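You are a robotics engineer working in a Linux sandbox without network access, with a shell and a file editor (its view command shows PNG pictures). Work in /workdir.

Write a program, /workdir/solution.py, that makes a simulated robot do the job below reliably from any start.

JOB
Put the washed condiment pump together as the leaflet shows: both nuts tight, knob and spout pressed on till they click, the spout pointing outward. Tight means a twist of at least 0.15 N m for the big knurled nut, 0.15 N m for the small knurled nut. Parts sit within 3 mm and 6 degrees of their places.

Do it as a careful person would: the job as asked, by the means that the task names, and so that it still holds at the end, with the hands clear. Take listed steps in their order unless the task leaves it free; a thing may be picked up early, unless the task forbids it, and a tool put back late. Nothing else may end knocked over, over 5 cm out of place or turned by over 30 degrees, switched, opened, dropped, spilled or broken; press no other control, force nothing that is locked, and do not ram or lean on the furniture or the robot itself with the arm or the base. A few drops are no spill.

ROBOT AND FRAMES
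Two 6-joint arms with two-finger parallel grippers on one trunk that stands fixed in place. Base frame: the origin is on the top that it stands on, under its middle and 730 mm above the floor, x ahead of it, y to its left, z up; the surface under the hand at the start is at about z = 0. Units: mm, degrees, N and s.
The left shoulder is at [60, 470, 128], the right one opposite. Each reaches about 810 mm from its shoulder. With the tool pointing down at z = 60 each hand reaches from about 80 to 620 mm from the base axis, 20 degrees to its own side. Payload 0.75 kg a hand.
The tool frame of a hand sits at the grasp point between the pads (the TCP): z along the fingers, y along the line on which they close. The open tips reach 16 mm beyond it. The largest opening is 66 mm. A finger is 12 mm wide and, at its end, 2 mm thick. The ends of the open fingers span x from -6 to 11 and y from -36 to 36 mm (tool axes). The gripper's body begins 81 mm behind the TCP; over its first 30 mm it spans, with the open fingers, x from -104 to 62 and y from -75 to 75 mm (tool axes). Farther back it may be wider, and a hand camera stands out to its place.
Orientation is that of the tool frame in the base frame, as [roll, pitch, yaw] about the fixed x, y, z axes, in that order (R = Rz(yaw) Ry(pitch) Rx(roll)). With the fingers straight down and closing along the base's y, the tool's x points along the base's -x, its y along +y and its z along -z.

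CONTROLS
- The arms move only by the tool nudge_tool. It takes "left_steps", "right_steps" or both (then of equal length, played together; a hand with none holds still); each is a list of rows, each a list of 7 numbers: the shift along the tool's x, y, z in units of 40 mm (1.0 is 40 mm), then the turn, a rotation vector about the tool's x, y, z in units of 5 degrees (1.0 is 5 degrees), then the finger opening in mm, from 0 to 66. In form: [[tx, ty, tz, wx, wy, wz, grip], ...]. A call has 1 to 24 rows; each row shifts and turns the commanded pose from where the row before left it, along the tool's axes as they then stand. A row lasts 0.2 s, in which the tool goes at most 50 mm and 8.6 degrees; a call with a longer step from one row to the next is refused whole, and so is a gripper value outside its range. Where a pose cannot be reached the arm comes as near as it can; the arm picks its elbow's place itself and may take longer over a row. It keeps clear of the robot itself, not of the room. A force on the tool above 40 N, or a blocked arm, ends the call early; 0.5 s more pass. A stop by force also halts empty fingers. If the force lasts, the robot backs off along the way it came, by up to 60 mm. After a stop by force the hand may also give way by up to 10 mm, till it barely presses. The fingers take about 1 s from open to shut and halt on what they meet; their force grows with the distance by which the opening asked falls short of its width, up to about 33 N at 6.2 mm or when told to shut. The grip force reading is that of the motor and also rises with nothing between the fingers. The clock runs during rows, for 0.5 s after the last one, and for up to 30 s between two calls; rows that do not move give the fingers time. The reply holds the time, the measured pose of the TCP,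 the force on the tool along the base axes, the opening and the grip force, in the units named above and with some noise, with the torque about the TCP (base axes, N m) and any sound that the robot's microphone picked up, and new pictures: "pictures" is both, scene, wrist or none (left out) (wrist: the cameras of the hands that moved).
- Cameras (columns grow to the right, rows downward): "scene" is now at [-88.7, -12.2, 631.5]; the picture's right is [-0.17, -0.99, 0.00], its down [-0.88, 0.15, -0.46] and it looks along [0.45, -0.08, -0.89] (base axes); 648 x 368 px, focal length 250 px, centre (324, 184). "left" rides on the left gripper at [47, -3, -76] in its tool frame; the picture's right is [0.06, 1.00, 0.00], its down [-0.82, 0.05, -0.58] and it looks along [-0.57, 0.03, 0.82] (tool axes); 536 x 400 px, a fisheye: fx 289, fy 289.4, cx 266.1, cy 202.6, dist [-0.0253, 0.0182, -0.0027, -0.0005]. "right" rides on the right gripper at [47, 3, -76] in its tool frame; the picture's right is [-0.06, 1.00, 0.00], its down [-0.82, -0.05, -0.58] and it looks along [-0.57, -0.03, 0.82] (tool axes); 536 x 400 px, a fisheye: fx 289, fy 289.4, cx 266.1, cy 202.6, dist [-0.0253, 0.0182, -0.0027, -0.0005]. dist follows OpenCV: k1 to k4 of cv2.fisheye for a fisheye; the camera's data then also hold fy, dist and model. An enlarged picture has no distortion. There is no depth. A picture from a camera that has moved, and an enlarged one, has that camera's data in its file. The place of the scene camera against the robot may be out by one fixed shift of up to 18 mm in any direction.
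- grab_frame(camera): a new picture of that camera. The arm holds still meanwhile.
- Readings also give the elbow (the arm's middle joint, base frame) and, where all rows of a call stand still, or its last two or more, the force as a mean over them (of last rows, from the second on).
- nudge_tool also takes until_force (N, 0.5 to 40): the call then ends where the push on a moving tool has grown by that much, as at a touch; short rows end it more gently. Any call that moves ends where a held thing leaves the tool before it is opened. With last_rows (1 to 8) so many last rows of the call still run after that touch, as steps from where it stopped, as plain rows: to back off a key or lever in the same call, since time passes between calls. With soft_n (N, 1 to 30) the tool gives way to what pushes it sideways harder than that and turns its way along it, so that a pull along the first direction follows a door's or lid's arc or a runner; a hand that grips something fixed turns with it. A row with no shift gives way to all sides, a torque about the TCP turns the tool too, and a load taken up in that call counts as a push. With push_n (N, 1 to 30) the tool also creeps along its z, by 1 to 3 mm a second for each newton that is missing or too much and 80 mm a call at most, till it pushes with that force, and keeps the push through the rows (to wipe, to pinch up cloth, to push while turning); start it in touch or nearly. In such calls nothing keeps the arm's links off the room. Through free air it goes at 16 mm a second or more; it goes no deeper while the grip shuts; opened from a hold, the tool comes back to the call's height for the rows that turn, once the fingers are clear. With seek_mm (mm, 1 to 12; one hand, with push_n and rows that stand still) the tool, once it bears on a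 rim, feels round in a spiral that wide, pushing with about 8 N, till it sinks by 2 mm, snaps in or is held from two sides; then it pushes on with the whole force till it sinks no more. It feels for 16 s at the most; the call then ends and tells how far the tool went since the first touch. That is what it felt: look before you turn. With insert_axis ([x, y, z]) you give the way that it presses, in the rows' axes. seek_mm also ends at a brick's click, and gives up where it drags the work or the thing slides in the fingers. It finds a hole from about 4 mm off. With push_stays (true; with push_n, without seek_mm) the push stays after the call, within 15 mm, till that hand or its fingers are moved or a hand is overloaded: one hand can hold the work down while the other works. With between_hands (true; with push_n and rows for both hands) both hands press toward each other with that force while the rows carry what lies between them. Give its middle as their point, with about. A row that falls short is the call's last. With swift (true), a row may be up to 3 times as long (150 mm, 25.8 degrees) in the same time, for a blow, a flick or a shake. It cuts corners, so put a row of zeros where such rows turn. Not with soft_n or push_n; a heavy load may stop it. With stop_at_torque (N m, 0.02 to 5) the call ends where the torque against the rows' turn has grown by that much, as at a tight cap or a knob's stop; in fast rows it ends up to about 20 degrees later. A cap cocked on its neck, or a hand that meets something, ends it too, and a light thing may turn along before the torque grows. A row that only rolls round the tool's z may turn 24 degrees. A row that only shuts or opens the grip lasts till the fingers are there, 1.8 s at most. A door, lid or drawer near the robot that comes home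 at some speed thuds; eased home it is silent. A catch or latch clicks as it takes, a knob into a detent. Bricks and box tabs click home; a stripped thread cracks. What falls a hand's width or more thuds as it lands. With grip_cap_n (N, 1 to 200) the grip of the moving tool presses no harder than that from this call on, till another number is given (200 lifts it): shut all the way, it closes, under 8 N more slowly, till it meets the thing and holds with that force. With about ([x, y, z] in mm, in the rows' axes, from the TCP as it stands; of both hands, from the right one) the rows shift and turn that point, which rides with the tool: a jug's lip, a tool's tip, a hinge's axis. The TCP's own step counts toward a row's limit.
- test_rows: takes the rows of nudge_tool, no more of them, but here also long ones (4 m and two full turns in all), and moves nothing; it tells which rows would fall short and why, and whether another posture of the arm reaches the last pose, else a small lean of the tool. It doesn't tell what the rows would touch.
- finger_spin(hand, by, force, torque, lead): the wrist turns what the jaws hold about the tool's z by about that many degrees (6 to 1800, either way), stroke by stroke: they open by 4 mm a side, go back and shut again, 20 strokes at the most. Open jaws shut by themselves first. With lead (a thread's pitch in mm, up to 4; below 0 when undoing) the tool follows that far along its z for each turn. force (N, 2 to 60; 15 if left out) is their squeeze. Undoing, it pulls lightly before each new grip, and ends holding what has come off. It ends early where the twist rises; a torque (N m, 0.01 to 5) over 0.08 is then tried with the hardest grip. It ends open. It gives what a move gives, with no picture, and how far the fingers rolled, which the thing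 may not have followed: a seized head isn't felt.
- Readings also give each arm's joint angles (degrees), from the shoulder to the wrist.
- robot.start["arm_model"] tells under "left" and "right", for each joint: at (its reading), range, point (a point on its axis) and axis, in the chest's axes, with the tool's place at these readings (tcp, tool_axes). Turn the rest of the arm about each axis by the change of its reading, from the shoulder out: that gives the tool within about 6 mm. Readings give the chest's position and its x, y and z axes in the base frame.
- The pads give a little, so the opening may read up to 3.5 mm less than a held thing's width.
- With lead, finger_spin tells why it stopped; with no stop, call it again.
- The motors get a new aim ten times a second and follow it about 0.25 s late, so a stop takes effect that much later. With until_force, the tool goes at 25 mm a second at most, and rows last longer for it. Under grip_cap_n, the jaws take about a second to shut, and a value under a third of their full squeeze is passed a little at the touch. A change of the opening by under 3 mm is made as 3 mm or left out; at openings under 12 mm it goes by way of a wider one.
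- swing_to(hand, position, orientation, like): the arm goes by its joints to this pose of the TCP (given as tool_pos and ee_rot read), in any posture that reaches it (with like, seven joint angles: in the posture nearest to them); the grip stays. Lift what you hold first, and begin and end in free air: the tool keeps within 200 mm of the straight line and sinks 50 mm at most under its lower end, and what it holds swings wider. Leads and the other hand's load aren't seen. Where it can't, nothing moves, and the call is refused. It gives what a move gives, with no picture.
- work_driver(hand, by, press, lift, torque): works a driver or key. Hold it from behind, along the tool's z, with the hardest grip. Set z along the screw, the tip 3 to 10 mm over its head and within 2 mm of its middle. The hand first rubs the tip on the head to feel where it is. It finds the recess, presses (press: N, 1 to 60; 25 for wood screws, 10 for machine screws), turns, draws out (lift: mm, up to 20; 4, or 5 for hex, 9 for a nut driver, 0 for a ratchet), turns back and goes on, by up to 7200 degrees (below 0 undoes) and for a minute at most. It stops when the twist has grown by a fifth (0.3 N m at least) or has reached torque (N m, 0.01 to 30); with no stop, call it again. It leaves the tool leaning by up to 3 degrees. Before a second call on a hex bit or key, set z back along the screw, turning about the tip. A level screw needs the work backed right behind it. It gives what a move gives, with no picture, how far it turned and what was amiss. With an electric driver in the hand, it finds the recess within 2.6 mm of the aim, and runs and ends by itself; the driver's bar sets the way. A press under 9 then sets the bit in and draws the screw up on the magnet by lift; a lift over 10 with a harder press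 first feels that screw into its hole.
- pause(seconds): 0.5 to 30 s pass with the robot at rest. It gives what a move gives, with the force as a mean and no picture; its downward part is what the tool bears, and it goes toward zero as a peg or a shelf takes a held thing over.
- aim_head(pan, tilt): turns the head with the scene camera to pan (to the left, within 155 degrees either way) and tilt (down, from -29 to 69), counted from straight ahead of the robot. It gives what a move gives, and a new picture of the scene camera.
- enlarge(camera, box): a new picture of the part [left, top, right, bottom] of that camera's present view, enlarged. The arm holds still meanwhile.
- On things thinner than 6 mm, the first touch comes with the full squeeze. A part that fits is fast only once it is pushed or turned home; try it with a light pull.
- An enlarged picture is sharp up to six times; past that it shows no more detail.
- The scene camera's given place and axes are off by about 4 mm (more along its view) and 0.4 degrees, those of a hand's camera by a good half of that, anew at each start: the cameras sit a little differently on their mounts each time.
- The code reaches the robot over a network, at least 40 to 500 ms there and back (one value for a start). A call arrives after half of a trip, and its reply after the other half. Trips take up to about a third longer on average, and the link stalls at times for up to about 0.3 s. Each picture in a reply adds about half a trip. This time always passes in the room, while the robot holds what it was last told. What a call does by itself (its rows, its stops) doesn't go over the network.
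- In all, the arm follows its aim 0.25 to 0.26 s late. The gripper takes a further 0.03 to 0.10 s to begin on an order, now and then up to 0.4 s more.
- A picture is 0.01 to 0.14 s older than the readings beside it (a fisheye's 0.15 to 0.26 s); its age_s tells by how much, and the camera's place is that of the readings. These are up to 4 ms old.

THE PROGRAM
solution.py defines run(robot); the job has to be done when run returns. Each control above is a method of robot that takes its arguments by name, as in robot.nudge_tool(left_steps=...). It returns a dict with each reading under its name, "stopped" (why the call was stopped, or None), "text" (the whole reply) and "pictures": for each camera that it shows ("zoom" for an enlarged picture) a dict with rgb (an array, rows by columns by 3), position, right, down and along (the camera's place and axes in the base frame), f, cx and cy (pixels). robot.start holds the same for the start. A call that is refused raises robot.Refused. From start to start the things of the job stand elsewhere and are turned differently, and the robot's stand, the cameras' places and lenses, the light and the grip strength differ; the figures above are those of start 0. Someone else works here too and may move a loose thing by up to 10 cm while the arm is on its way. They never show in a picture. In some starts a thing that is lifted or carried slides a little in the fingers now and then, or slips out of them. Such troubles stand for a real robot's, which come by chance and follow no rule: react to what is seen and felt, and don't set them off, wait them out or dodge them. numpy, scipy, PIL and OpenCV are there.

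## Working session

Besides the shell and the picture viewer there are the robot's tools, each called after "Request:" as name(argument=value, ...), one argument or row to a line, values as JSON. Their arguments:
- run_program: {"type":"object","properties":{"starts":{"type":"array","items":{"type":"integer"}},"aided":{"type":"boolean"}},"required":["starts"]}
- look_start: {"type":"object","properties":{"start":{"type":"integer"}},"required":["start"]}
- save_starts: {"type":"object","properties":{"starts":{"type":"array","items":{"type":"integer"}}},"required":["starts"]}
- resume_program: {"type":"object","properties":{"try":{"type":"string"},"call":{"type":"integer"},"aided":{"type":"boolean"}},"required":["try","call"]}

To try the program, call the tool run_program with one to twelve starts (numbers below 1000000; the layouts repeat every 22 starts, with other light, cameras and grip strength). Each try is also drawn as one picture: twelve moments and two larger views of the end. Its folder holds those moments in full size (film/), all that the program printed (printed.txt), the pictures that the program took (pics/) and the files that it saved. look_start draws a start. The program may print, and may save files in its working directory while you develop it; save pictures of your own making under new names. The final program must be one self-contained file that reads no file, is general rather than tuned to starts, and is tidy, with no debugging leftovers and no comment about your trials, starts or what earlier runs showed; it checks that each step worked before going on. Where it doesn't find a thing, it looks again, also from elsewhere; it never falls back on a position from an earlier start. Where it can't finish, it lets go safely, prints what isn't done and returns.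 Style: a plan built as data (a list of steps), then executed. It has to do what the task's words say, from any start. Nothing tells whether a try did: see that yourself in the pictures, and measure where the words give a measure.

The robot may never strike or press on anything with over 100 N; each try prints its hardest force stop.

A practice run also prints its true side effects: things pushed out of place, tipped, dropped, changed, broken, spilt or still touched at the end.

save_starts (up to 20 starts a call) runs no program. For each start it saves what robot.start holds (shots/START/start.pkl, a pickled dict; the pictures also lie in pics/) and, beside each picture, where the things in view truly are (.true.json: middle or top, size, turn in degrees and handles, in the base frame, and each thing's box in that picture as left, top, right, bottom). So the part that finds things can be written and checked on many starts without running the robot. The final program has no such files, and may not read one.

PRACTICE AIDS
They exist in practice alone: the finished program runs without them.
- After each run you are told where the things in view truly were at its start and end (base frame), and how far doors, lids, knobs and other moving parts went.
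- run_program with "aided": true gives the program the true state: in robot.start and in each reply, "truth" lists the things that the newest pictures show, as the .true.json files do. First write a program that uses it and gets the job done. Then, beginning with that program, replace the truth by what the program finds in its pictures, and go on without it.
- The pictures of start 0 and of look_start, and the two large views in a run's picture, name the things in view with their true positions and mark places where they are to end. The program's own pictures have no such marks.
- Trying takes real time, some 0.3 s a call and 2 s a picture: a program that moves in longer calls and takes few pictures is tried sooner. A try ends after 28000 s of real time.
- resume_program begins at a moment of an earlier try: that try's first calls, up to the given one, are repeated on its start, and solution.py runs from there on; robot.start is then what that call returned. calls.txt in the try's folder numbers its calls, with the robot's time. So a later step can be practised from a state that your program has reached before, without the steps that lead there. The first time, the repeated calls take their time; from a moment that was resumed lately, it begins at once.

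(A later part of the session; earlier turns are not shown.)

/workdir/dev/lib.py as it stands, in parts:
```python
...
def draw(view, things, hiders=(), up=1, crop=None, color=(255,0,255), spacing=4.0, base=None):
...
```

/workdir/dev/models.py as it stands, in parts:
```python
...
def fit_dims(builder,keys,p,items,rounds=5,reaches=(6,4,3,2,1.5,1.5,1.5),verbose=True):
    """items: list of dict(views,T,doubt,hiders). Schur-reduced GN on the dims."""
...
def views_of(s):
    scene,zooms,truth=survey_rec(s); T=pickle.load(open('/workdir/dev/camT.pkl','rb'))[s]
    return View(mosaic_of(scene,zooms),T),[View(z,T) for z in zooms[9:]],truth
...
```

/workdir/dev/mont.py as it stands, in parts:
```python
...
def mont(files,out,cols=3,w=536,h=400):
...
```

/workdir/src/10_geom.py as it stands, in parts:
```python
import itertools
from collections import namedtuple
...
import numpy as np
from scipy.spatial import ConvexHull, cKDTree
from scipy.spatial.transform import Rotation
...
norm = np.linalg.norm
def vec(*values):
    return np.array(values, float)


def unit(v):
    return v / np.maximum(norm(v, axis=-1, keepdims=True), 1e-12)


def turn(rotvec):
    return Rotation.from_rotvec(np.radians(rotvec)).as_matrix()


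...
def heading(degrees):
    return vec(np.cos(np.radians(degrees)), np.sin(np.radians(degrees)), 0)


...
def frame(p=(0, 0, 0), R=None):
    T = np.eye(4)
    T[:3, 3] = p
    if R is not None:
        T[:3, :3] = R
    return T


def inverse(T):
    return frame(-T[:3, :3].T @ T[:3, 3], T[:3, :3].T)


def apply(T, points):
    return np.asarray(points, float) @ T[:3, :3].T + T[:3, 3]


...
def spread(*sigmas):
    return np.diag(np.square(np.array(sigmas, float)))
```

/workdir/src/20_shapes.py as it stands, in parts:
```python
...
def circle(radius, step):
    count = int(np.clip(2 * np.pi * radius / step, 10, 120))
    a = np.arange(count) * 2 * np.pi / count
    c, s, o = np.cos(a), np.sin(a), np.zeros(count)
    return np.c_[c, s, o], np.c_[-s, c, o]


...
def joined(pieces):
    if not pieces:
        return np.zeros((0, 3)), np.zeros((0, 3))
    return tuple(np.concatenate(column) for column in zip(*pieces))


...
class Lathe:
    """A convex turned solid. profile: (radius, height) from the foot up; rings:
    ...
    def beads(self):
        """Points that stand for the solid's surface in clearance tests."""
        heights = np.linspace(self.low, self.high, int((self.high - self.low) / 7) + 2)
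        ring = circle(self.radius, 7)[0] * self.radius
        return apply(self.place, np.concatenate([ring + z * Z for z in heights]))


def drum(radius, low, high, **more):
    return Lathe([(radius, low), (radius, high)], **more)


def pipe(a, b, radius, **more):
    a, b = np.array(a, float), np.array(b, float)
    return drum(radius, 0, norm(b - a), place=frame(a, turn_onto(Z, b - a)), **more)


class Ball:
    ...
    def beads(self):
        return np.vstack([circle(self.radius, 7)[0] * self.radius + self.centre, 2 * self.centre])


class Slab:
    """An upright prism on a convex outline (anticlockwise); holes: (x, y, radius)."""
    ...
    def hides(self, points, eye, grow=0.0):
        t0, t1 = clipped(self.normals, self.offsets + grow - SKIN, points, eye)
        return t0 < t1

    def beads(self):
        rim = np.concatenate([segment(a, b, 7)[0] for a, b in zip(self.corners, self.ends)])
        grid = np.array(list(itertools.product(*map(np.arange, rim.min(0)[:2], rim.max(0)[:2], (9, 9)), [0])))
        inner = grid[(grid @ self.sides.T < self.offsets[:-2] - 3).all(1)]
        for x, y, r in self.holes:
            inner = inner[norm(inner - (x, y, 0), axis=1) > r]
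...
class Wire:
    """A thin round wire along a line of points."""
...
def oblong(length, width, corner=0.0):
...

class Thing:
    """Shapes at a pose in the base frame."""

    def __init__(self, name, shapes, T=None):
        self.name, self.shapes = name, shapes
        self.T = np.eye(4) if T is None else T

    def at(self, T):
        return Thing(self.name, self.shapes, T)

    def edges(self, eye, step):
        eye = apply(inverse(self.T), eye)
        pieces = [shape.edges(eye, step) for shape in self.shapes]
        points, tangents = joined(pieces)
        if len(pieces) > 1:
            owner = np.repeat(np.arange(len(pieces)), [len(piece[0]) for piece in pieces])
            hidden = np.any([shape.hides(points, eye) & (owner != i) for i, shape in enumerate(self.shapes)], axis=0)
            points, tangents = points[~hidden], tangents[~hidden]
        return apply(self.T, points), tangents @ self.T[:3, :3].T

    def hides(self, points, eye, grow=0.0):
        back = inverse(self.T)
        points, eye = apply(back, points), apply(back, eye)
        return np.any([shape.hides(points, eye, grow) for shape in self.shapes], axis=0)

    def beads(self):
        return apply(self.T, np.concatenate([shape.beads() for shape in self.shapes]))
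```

View /workdir/pics/a.png

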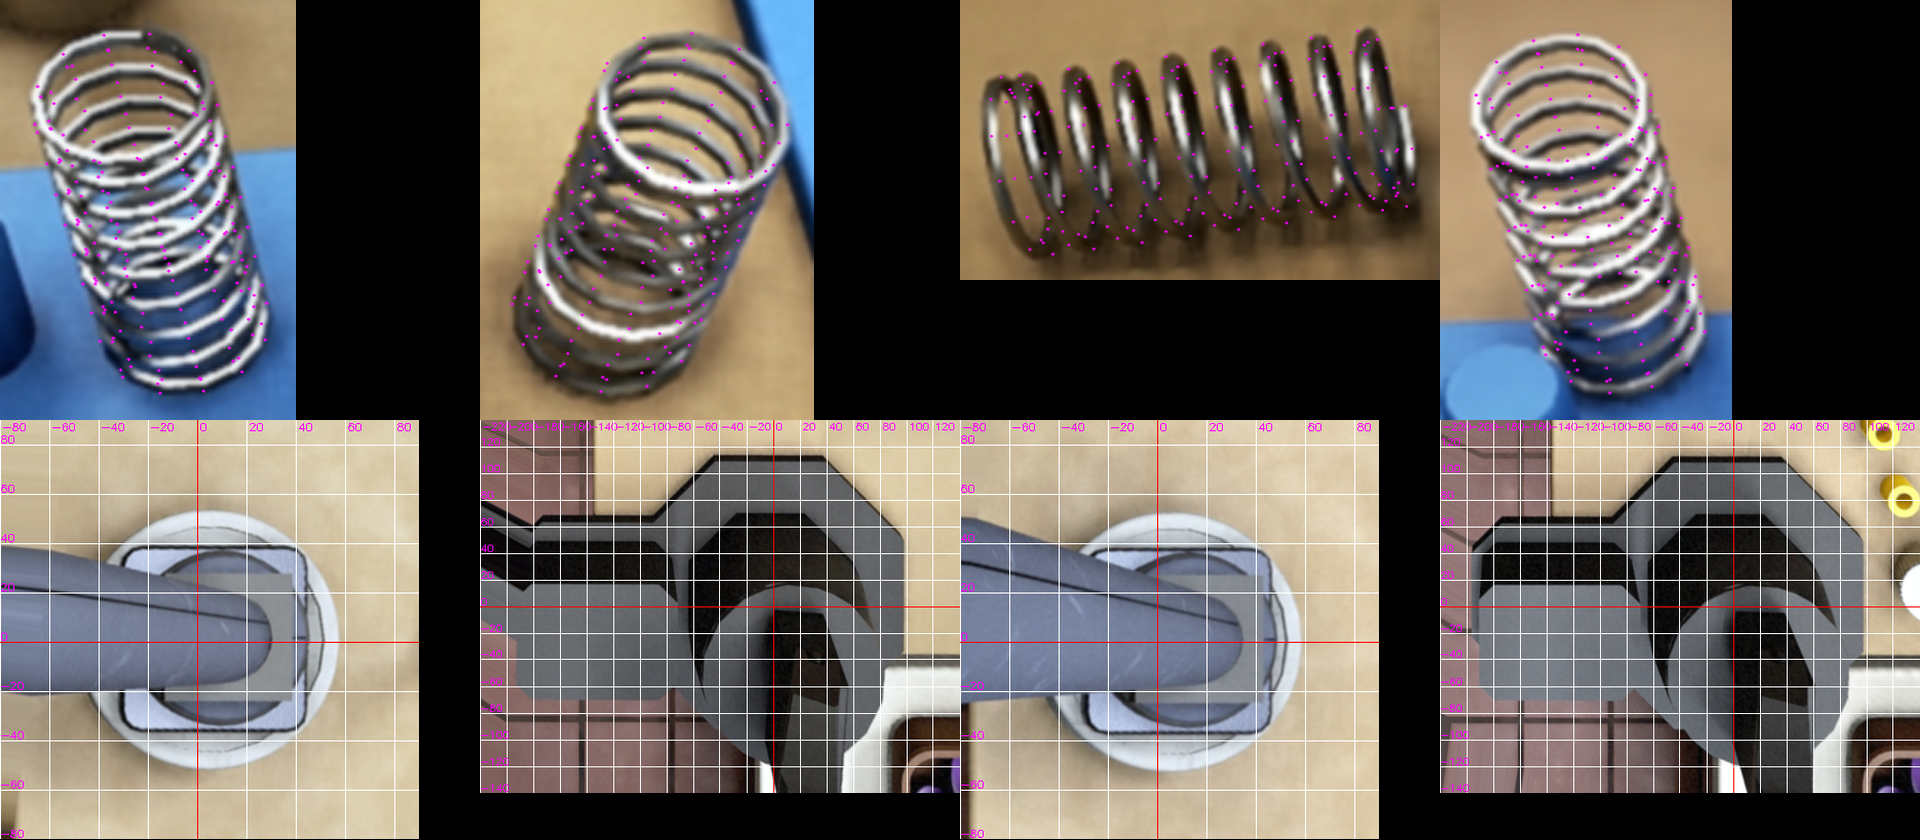

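```bash
cd /workdir; python - <<'E'
p='src/20_shapes.py'; s=open(p).read()
a=s.index("class Thing:")
s=s[:a]+'''class Thing:
    """Shapes at a pose in the base frame. doubt is the pose's covariance round its middle."""

    def __init__(self, name, shapes, T=None):
        self.name, self.shapes = name, shapes
        self.T = np.eye(4) if T is None else T
        self.doubt = spread(1, 1, 1, 1, 1, 1)
        self.cloud = np.concatenate([shape.beads() for shape in shapes])
        self.centre = (self.cloud.min(0) + self.cloud.max(0)) / 2
        self.radius = norm(self.cloud - self.centre, axis=1).max()

    @property
    def middle(self):
        return apply(self.T, self.centre)

    @property
    def axis(self):
        return self.T[:3, 2]

    def at(self, T):
        other = copy.copy(self)
        other.T = T
        return other

    def moved(self, move):
        return self.at(move @ self.T)

    def beads(self):
        return apply(self.T, self.cloud)

    def edges(self, eye, step):
        eye = apply(inverse(self.T), eye)
        pieces = [shape.edges(eye, step) for shape in self.shapes]
        points, tangents = joined(pieces)
        if len(pieces) > 1:
            owner = np.repeat(np.arange(len(pieces)), [len(piece[0]) for piece in pieces])
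            hidden = np.any([shape.hides(points, eye) & (owner != i) for i, shape in enumerate(self.shapes)], axis=0)
            points, tangents = points[~hidden], tangents[~hidden]
        return apply(self.T, points), tangents @ self.T[:3, :3].T

    def hides(self, points, eye, grow=0.0):
        hidden = norm(np.cross(self.middle - eye, unit(points - eye)), axis=1) < self.radius + grow + 2
        if hidden.any():
            back = inverse(self.T)
            points, eye = apply(back, points[hidden]), apply(back, eye)
            hidden[hidden] = np.any([shape.hides(points, eye, grow) for shape in self.shapes], axis=0)
        return hidden
'''
s=s.replace('''        return t0 < t1


def block(''','''        return t0 < t1

    def beads(self):
        return self.corners


def block(''')
s=s.replace('''        return apply(self.place, np.concatenate([ring + z * Z for z in heights]))''','''        lids = [ring * share + z * Z for z in (self.low, self.high) for share in (0.5,) if self.radius > 10]
        return apply(self.place, np.concatenate([ring + z * Z for z in heights] + lids))''')
s=s.replace('''        return np.vstack([circle(self.radius, 7)[0] * self.radius + self.centre, 2 * self.centre])''','''        return np.vstack([circle(self.radius, 7)[0] * self.radius + self.centre, 0 * Z, 2 * self.centre])''')
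open(p,'w').write(s)
p='src/10_geom.py'; s=open(p).read()
s=s.replace("import itertools","import copy\nimport itertools").replace("from scipy.spatial import Con","from scipy import ndimage\nfrom scipy.spatial import Con")
open(p,'w').write(s)
E
cat > src/45_parts.py <<'E'
# ---------------------------------------------------------------------------
# The pump's parts and what stands round them. A part's origin is the middle of
# its foot as it sits in the pump; the spout and the riser point along x.
# ---------------------------------------------------------------------------

BARREL, RISER = vec(-33, 0, 0), vec(37, 0, 0)


def fillet(radius, height, size, top):
    """The profile of a rounded rim."""
    angles = np.radians((90, 60, 30, 0) if top else (0, 30, 60, 90))
    return [(radius - size + size * np.sin(a), height + (-size if top else size) * (1 - np.cos(a))) for a in angles]


def coil():
    turns = np.arange(9 * 12 + 1) / 12
    height = np.interp(turns, (0, 0.87, 8.13, 9), (1.5, 2.6, 55.4, 56.5))
    return Wire(np.c_[13 * np.cos(2 * np.pi * turns), 13 * np.sin(2 * np.pi * turns), height], 1.1)


def spout_shapes():
    path = [(13.5, 0, 27.4), (44.5, 0, 31.3), (53.5, 0, 27.6), (63.6, 0, 15.2)]
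    cap = Lathe([(14.5, 0), *fillet(14.5, 36, 2.5, True)], rings=[(11.3, 0, -1)])
    return [cap] + [pipe(a, b, 5.4, rims=(False, b is path[-1])) for a, b in zip(path, path[1:])]


def rests(*ways):
    """Rotations in which a thing may lie: each way is (spin, pitch, step between yaws)."""
    return [turn(Z * yaw) @ turn(Y * pitch) @ turn(Z * spin)
            for spin, pitch, step in ways for yaw in range(0, 360, step)]


STANDING, INVERTED, LYING = (0, 0, 360), (0, 180, 360), (0, 90, 20)
Kind = namedtuple("Kind", "thing tone rests")


def kind(name, shapes, tone, ways):
    return name, Kind(Thing(name, shapes), tone, rests(*ways))


COLLAR = [drum(12, 0, 15, rings=[(6.3, 15, 1), (6.3, 0, -1)])]
KINDS = dict([
    kind("body", [Slab(oblong(134.4, 74.5, 18), 0, 17.8),
                  drum(20.9, 17.8, 85, place=frame(BARREL)),
                  drum(18, 85, 107, rings=[(15.3, 107, 1)], place=frame(BARREL)),
                  drum(13.9, 17.8, 85, place=frame(RISER)),
                  drum(11, 85, 128, rings=[(7.6, 128, 1)], place=frame(RISER))], None, [(0, 0, 10)]),
    kind("cover plate", [Slab(oblong(148, 58), 0, 8, holes=[(BARREL[0], 0, 18.9), (RISER[0], 0, 11.8)])],
         "black", [(0, 0, 6)]),
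    kind("inlet ball", [Ball(9.5)], "white", [STANDING]),
    kind("outlet ball", [Ball(7)], "red", [STANDING]),
    kind("first collar", COLLAR, "yellow", [STANDING, (0, 26, 45), (0, 90, 30)]),
    kind("second collar", COLLAR, "yellow", [STANDING, (0, 26, 45), (0, 90, 30)]),
    kind("knob", [Lathe(fillet(18.8, 12.2, 2.7, False) + fillet(18.8, 26, 2.7, True)),
                  drum(10.8, 0, 12.2, rings=[(6.1, 0, -1)], rims=(True, False))],
         "black", [STANDING, INVERTED, LYING, (0, 22, 60), (0, 55, 30)]),
    kind("big nut", [drum(23.5, 0, 21, rings=[(6.3, 21, 1), (18.4, 0, -1)])],
         None, [STANDING, INVERTED, (0, 13, 60), (0, 90, 30)]),
    kind("small nut", [drum(16.5, 0, 14, rings=[(11.4, 14, 1), (11.4, 0, -1)])],
         None, [STANDING, (0, 18, 60), (0, 90, 30)]),
    kind("plunger", [Lathe([(14, 0), (14.9, 1), (14.9, 16.3)], rings=[(14.9, 6, 0), (14.9, 9.6, 0)]),
                     Lathe([(5.9, 16.3), (5.9, 96.5), (4.9, 97.5)])], "white", [STANDING, (0, 96.3, 10)]),
    kind("spout", spout_shapes(), None, [(0, 0, 15), (0, 178, 12), (82, 90, 12), (-82, 90, 12)]),
    kind("spring", [coil()], None, [(0, 0, 45)] + [(spin, 90, 15) for spin in (0, 90, 180, 270)]),
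    kind("peg board", [Slab(oblong(169, 219), 0, 8),
                       drum(10.3, 8, 32.5, place=frame((-40, 75.3, 0))),
                       drum(9.3, 8, 25, place=frame((-45, 0.3, 0))),
                       drum(20.1, 8, 19.7, rings=[(15.9, 19.7, 1)], place=frame((40, 5.4, 0))),
                       drum(11, 8, 10.5, rings=[(7, 10.5, 1)], place=frame((-45, -70, 0))),
                       drum(8.8, 8, 10, rings=[(5, 10, 1)], place=frame((40, -70, 0)))], "blue", [(0, 0, 3)]),
    kind("drying board", [Slab(oblong(189, 229), 0, 8)]
         + [Slab(np.array(oblong(8, 68)) + (x, 74), 8, 20) for x in (-60, 60)], "blue", [(0, 0, 3)]),
    kind("leaflet", [Slab(np.array(oblong(280, 420)) - (140, 0), -3, 0)], "white", [(0, 110, 3)]),
])
BOARDS = ("peg board", "drying board")
PARTS = [name for name in KINDS if name not in (*BOARDS, "leaflet")]

TRUNK = Thing("trunk", [drum(52, 0, 30), pipe((0, 0, 30), (-150, 0, 560), 30, rims=(False, False))])
ARM_BASE = [Slab([111 * heading(22.5 + 45 * k)[:2] for k in range(8)], 0, 20), drum(72, 20, 150)]
E
cd dev; cat > t15.py <<'E'
from models import *
D={s:views_of(s) for s in range(20)}
b=lambda p:[drum(p['r'],0,p['h'],rims=(False,True))]
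items=[dict(views=[D[s][0]],T=frame(),doubt=spread(.3,.3,.05,.01,.01,.01),hiders=[Thing('p',TRUNK.shapes[1:])]) for s in D]
for h in (15,30):
    for I in items: I['T']=frame()
    fit_dims(b,['r','h'],dict(r=51,h=h),items,rounds=6,reaches=(4,3,2,1.5)); print(np.array([I['T'][:3,3] for I in items]).T)
ims=[draw(D[0][0],[TRUNK],crop=20,up=2)]
t=KINDS['leaflet'].thing
for s,c,yaw in((0,(608,-170),-90),(5,(592,-71),-89)):
    R=turn(Z*(yaw+90)); t=t.at(frame(vec(*c,0)-R@vec(96,0,0),R@turn(Y*110))); V=D[s][0]
    F=fit([t],[V],t.T[:3,3],spread(5,5,1,1,5,2),reaches=(20,15,10,6,4,3,2)); t=t.moved(F.move); print(F.share,t.T[:3,3],Rotation.from_matrix(t.T[:3,:3]).as_euler('ZYZ',degrees=True))
    ims.append(draw(V,[t],crop=30))
mont(ims,'../pics/a.png',3,620,420)
E
python t15.py
```

```text
{'r': 50.73, 'h': 16.14} share 0.42 20
[[-1.06 -0.42 -0.48 -0.36 -0.73 -0.15  0.73  0.08 -0.71 -0.04 -0.07  0.29 -0.55 -0.35 -0.69 -0.83 -0.76 -1.42 -0.98 -0.23]
 [ 0.58  1.43  1.26  1.24  0.71  0.97  0.17  2.04  1.33  0.1   1.32  1.88  1.32  2.81 -0.45  0.81  1.97 -0.03 -0.3   1.19]
 [-0.01 -0.   -0.03 -0.01 -0.01 -0.02 -0.   -0.01 -0.01 -0.01 -0.02 -0.01 -0.04 -0.01 -0.01 -0.01 -0.01 -0.01 -0.01 -0.02]]
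{'r': 50.3, 'h': 32.64} share 0.98 20
[[ 1.78  2.69  1.47  1.97  1.86  1.45  2.44  2.2   1.28  1.86  1.95  1.92  1.24  1.8   1.66  1.73  1.78  0.96  1.63  2.15]
 [ 0.7   0.82 -0.11  0.43  0.46 -0.4   0.5   0.71  0.14 -0.09 -0.22  0.67 -0.08  1.44 -0.25  0.57  1.14  0.42 -0.43  0.22]
 [-0.15 -0.08  0.03 -0.04 -0.12 -0.08 -0.08  0.06  0.02 -0.04 -0.08 -0.07 -0.01  0.04 -0.17  0.    0.04 -0.   -0.18 -0.07]]
0.9731543624161074 [ 515.01 -170.1     3.39] [ -0.42 119.53  -0.32]
0.9647887323943662 [498.63 -71.79   5.09] [  0.57 119.35  -0.03]
```

View /workdir/pics/a.png

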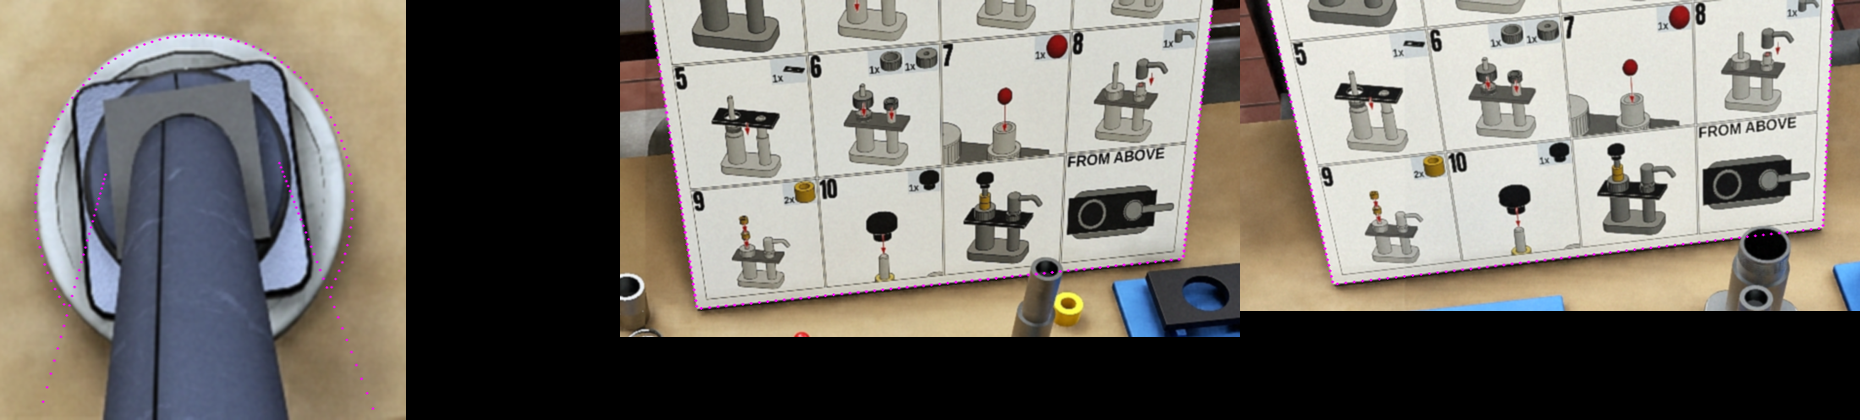

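```bash
cd /workdir; ls; wc -l src/*.py dev/*.py; cat src/10_geom.py src/20_shapes.py
```

```text
dev
pics
runs
shots
solution.py
src
start0
   99 src/10_geom.py
  262 src/20_shapes.py
  170 src/30_vision.py
   64 src/40_chain.py
   79 src/45_parts.py
   32 dev/arm0.py
   35 dev/base.py
   38 dev/lib.py
   95 dev/models.py
   15 dev/mont.py
   11 dev/plot.py
    5 dev/t1.py
   15 dev/t10.py
   18 dev/t11.py
   38 dev/t12.py
   14 dev/t13.py
   38 dev/t14.py
   14 dev/t15.py
   19 dev/t2.py
   19 dev/t3.py
   16 dev/t4.py
   37 dev/t5.py
    9 dev/t6.py
    4 dev/t7.py
   10 dev/t8.py
   28 dev/t9.py
 1184 total
import copy
import itertools
from collections import namedtuple

import cv2
import numpy as np
from scipy import ndimage
from scipy.spatial import ConvexHull, cKDTree
from scipy.spatial.transform import Rotation

# ---------------------------------------------------------------------------
# Geometry. Lengths are in mm, angles in degrees, poses are 4 x 4 matrices.
# ---------------------------------------------------------------------------

X, Y, Z = np.eye(3)
norm = np.linalg.norm


def vec(*values):
    return np.array(values, float)


def unit(v):
    return v / np.maximum(norm(v, axis=-1, keepdims=True), 1e-12)


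def turn(rotvec):
    return Rotation.from_rotvec(np.radians(rotvec)).as_matrix()


def rotvec_of(R):
    return np.degrees(Rotation.from_matrix(R).as_rotvec())


def angle_between(a, b):
    return np.degrees(np.arctan2(norm(np.cross(a, b)), np.dot(a, b)))


def turn_onto(a, b):
    """The shortest rotation that takes direction a to direction b."""
    return turn(unit(np.cross(a, b)) * angle_between(a, b))


def heading(degrees):
    return vec(np.cos(np.radians(degrees)), np.sin(np.radians(degrees)), 0)


def bearing(v):
    return np.degrees(np.arctan2(v[1], v[0]))


def wrap(degrees):
    return (degrees + 180) % 360 - 180


def frame(p=(0, 0, 0), R=None):
    T = np.eye(4)
    T[:3, 3] = p
    if R is not None:
        T[:3, :3] = R
    return T


def inverse(T):
    return frame(-T[:3, :3].T @ T[:3, 3], T[:3, :3].T)


def apply(T, points):
    return np.asarray(points, float) @ T[:3, :3].T + T[:3, 3]


def shifted(T, v):
    return frame(T[:3, 3] + v, T[:3, :3])


def about(pivot, R):
    """The motion that turns space by R round a point."""
    return frame(pivot - R @ pivot, R)


def motion(x, pivot):
    """The motion given by a shift x[:3] and a rotation vector x[3:] round a point."""
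    return shifted(about(pivot, turn(x[3:])), x[:3])


def difference(A, B):
    """Shift and rotation vector, in base axes, that take pose B to pose A."""
    return np.r_[A[:3, 3] - B[:3, 3], rotvec_of(A[:3, :3] @ B[:3, :3].T)]


def between(A, B, share):
    d = difference(B, A) * share
    return frame(A[:3, 3] + d[:3], turn(d[3:]) @ A[:3, :3])


def spread(*sigmas):
    return np.diag(np.square(np.array(sigmas, float)))


# ---------------------------------------------------------------------------
# Shapes. Each tells which of its edges an eye sees and which points it hides.
# ---------------------------------------------------------------------------

SKIN = 0.2


def circle(radius, step):
    count = int(np.clip(2 * np.pi * radius / step, 10, 120))
    a = np.arange(count) * 2 * np.pi / count
    c, s, o = np.cos(a), np.sin(a), np.zeros(count)
    return np.c_[c, s, o], np.c_[-s, c, o]


def segment(a, b, step):
    count = int(np.clip(round(norm(b - a) / step), 1, 60))
    share = (np.arange(count)[:, None] + 0.5) / count
    return a + share * (b - a), np.tile(unit(b - a), (count, 1))


def joined(pieces):
    if not pieces:
        return np.zeros((0, 3)), np.zeros((0, 3))
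    return tuple(np.concatenate(column) for column in zip(*pieces))


def clipped(normals, offsets, points, eye):
    """The stretch of each line of sight that lies inside a set of half-spaces."""
    height = points @ normals.T - offsets
    rate = (eye - points) @ normals.T
    rate = np.where(np.abs(rate) < 1e-9, 1e-9, rate)
    t = -height / rate
    return np.where(rate < 0, t, 0).max(1, initial=0), np.where(rate > 0, t, 1).min(1, initial=1)


class Lathe:
    """A convex turned solid. profile: (radius, height) from the foot up; rings:
    (radius, height, facing) of further circles on its top (1), foot (-1) or side (0)."""

    def __init__(self, profile, rings=(), place=None, rims=(True, True)):
        self.profile = np.array(profile, float)
        self.rings, self.rims = rings, rims
        self.place = np.eye(4) if place is None else place
        self.back = inverse(self.place)
        d = np.diff(self.profile, axis=0)
        self.faces = np.vstack([(0, -1), unit(np.c_[d[:, 1], -d[:, 0]]), (0, 1)])
        self.radius = self.profile[:, 0].max()
        self.low, self.high = self.profile[0, 1], self.profile[-1, 1]

    def edges(self, eye, step):
        eye = apply(self.back, eye)
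        pieces = []
        last = len(self.profile) - 1
        for i, (r, z) in enumerate(self.profile):
            if (i == 0 and not self.rims[0]) or (i == last and not self.rims[1]):
                continue
            out, along = circle(r, step)
            pair = self.faces[i:i + 2]
            front = np.outer(out @ eye - r, pair[:, 0]) + (eye[2] - z) * pair[:, 1] > 0
            sharp = pair[0] @ pair[1] < 0.8
            seen = front.any(1) if sharp else front[:, 0] != front[:, 1]
            pieces.append(((out * r + z * Z)[seen], along[seen]))
        for (r0, z0), (r1, z1), (nr, nz) in zip(self.profile, self.profile[1:], self.faces[1:]):
            cosine = (r0 - nz * (eye[2] - z0) / max(nr, 1e-6)) / max(np.hypot(*eye[:2]), 1e-6)
            if abs(cosine) < 1 and np.hypot(r1 - r0, z1 - z0) > 0.4 * step:
                for side in (1, -1):
                    out = heading(bearing(eye) + side * np.degrees(np.arccos(cosine)))
                    pieces.append(segment(out * r0 + z0 * Z, out * r1 + z1 * Z, step))
        for r, z, facing in self.rings:
            out, along = circle(r, step)
            seen = np.full(len(out), (eye[2] - z) * facing > 0) if facing else out @ eye > r
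            pieces.append(((out * r + z * Z)[seen], along[seen]))
        points, tangents = joined(pieces)
        return apply(self.place, points), tangents @ self.place[:3, :3].T

    def hides(self, points, eye, grow=0.0):
        points, eye = apply(self.back, points), apply(self.back, eye)
        grow -= SKIN
        t0, t1 = clipped(np.array([Z, -Z]), vec(self.high + grow, grow - self.low), points, eye)
        p, d = points[:, :2], (eye - points)[:, :2]
        a = np.maximum((d * d).sum(1), 1e-9)
        b = (p * d).sum(1)
        disc = b * b - a * ((p * p).sum(1) - (self.radius + grow) ** 2)
        root = np.sqrt(np.maximum(disc, 0))
        return (disc > 0) & (np.maximum(t0, (-b - root) / a) < np.minimum(t1, (-b + root) / a))

    def beads(self):
        """Points that stand for the solid's surface in clearance tests."""
        heights = np.linspace(self.low, self.high, int((self.high - self.low) / 7) + 2)
        ring = circle(self.radius, 7)[0] * self.radius
        lids = [ring * share + z * Z for z in (self.low, self.high) for share in (0.5,) if self.radius > 10]
        return apply(self.place, np.concatenate([ring + z * Z for z in heights] + lids))


def drum(radius, low, high, **more):
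    return Lathe([(radius, low), (radius, high)], **more)


def pipe(a, b, radius, **more):
    a, b = np.array(a, float), np.array(b, float)
    return drum(radius, 0, norm(b - a), place=frame(a, turn_onto(Z, b - a)), **more)


class Ball:
    def __init__(self, radius):
        self.radius, self.centre = radius, radius * Z

    def edges(self, eye, step):
        d = eye - self.centre
        sine = self.radius / norm(d)
        out, along = circle(self.radius, step)
        R = turn_onto(Z, d)
        return self.centre + self.radius * (out * np.sqrt(1 - sine ** 2) + sine * Z) @ R.T, along @ R.T

    def hides(self, points, eye, grow=0.0):
        d = unit(eye - points)
        ahead = np.maximum(((self.centre - points) * d).sum(1), 0)
        return norm(points + ahead[:, None] * d - self.centre, axis=1) < self.radius + grow - SKIN

    def beads(self):
        return np.vstack([circle(self.radius, 7)[0] * self.radius + self.centre, 0 * Z, 2 * self.centre])


class Slab:
    """An upright prism on a convex outline (anticlockwise); holes: (x, y, radius)."""

    def __init__(self, outline, low, high, holes=()):
        self.corners = np.c_[np.array(outline, float), np.zeros(len(outline))]
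        self.ends = np.roll(self.corners, -1, axis=0)
        self.sides = unit(np.cross(self.ends - self.corners, Z))
        self.low, self.high, self.holes = low, high, holes
        self.normals = np.vstack([self.sides, Z, -Z])
        self.offsets = np.r_[(self.sides * self.corners).sum(1), high, -low]

    def edges(self, eye, step):
        pieces = []
        front = self.normals @ eye > self.offsets
        for z, face in ((self.high, front[-2]), (self.low, front[-1])):
            for a, b, side in zip(self.corners, self.ends, front):
                if face or side:
                    pieces.append(segment(a + z * Z, b + z * Z, step))
            for x, y, r in self.holes if face else ():
                out, along = circle(r, step)
                pieces.append((out * r + (x, y, z), along))
        return joined(pieces)

    def hides(self, points, eye, grow=0.0):
        t0, t1 = clipped(self.normals, self.offsets + grow - SKIN, points, eye)
        return t0 < t1

    def beads(self):
        rim = np.concatenate([segment(a, b, 7)[0] for a, b in zip(self.corners, self.ends)])
        grid = np.array(list(itertools.product(*map(np.arange, rim.min(0)[:2], rim.max(0)[:2], (9, 9)), [0])))
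        inner = grid[(grid @ self.sides.T < self.offsets[:-2] - 3).all(1)]
        for x, y, r in self.holes:
            inner = inner[norm(inner - (x, y, 0), axis=1) > r]
        return np.concatenate([inner + self.high * Z, rim + self.high * Z, rim + self.low * Z])


class Hull:
    """The convex hull of some corners."""

    def __init__(self, corners):
        self.corners = np.array(corners, float)
        hull = ConvexHull(self.corners)
        self.normals, self.offsets = hull.equations[:, :3], -hull.equations[:, 3]
        self.creases = [(i, j, np.intersect1d(hull.simplices[i], hull.simplices[j]))
                        for i, row in enumerate(hull.neighbors) for j in row if i < j]

    def edges(self, eye, step):
        front = self.normals @ eye > self.offsets
        return joined([segment(*self.corners[ends], step) for i, j, ends in self.creases if front[i] != front[j]])

    def hides(self, points, eye, grow=0.0):
        t0, t1 = clipped(self.normals, self.offsets + grow - SKIN, points, eye)
        return t0 < t1

    def beads(self):
        return self.corners


def block(*spans):
    return Hull(list(itertools.product(*spans)))


class Wire:
    """A thin round wire along a line of points."""

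    def __init__(self, path, radius):
        self.path, self.radius = path, radius
        self.envelope = drum(np.hypot(*path[:, :2].T).max() + radius, path[:, 2].min() - radius,
                             path[:, 2].max() + radius)

    def edges(self, eye, step):
        every = max(1, int(step / 3))
        middle, along = (self.path[1:] + self.path[:-1])[::every] / 2, unit(np.diff(self.path, axis=0))[::every]
        aside = self.radius * unit(np.cross(along, eye - middle))
        return np.r_[middle + aside, middle - aside], np.r_[along, along]

    def hides(self, points, eye, grow=0.0):
        return self.envelope.hides(points, eye, grow)

    def beads(self):
        return self.envelope.beads()


def oblong(length, width, corner=0.0):
    outline = []
    for quarter, (sx, sy) in enumerate(((1, 1), (-1, 1), (-1, -1), (1, -1))):
        centre = vec(sx * (length / 2 - corner), sy * (width / 2 - corner))
        for a in np.linspace(0, 90, 6) if corner else (0,):
            outline.append(centre + corner * heading(90 * quarter + a)[:2])
    return outline


class Thing:
    """Shapes at a pose in the base frame. doubt is the pose's covariance round its middle."""

    def __init__(self, name, shapes, T=None):
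        self.name, self.shapes = name, shapes
        self.T = np.eye(4) if T is None else T
        self.doubt = spread(1, 1, 1, 1, 1, 1)
        self.cloud = np.concatenate([shape.beads() for shape in shapes])
        self.centre = (self.cloud.min(0) + self.cloud.max(0)) / 2
        self.radius = norm(self.cloud - self.centre, axis=1).max()

    @property
    def middle(self):
        return apply(self.T, self.centre)

    @property
    def axis(self):
        return self.T[:3, 2]

    def at(self, T):
        other = copy.copy(self)
        other.T = T
        return other

    def moved(self, move):
        return self.at(move @ self.T)

    def beads(self):
        return apply(self.T, self.cloud)

    def edges(self, eye, step):
        eye = apply(inverse(self.T), eye)
        pieces = [shape.edges(eye, step) for shape in self.shapes]
        points, tangents = joined(pieces)
        if len(pieces) > 1:
            owner = np.repeat(np.arange(len(pieces)), [len(piece[0]) for piece in pieces])
            hidden = np.any([shape.hides(points, eye) & (owner != i) for i, shape in enumerate(self.shapes)], axis=0)
            points, tangents = points[~hidden], tangents[~hidden]
        return apply(self.T, points), tangents @ self.T[:3, :3].T

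    def hides(self, points, eye, grow=0.0):
        hidden = norm(np.cross(self.middle - eye, unit(points - eye)), axis=1) < self.radius + grow + 2
        if hidden.any():
            back = inverse(self.T)
            points, eye = apply(back, points[hidden]), apply(back, eye)
            hidden[hidden] = np.any([shape.hides(points, eye, grow) for shape in self.shapes], axis=0)
        return hidden
```

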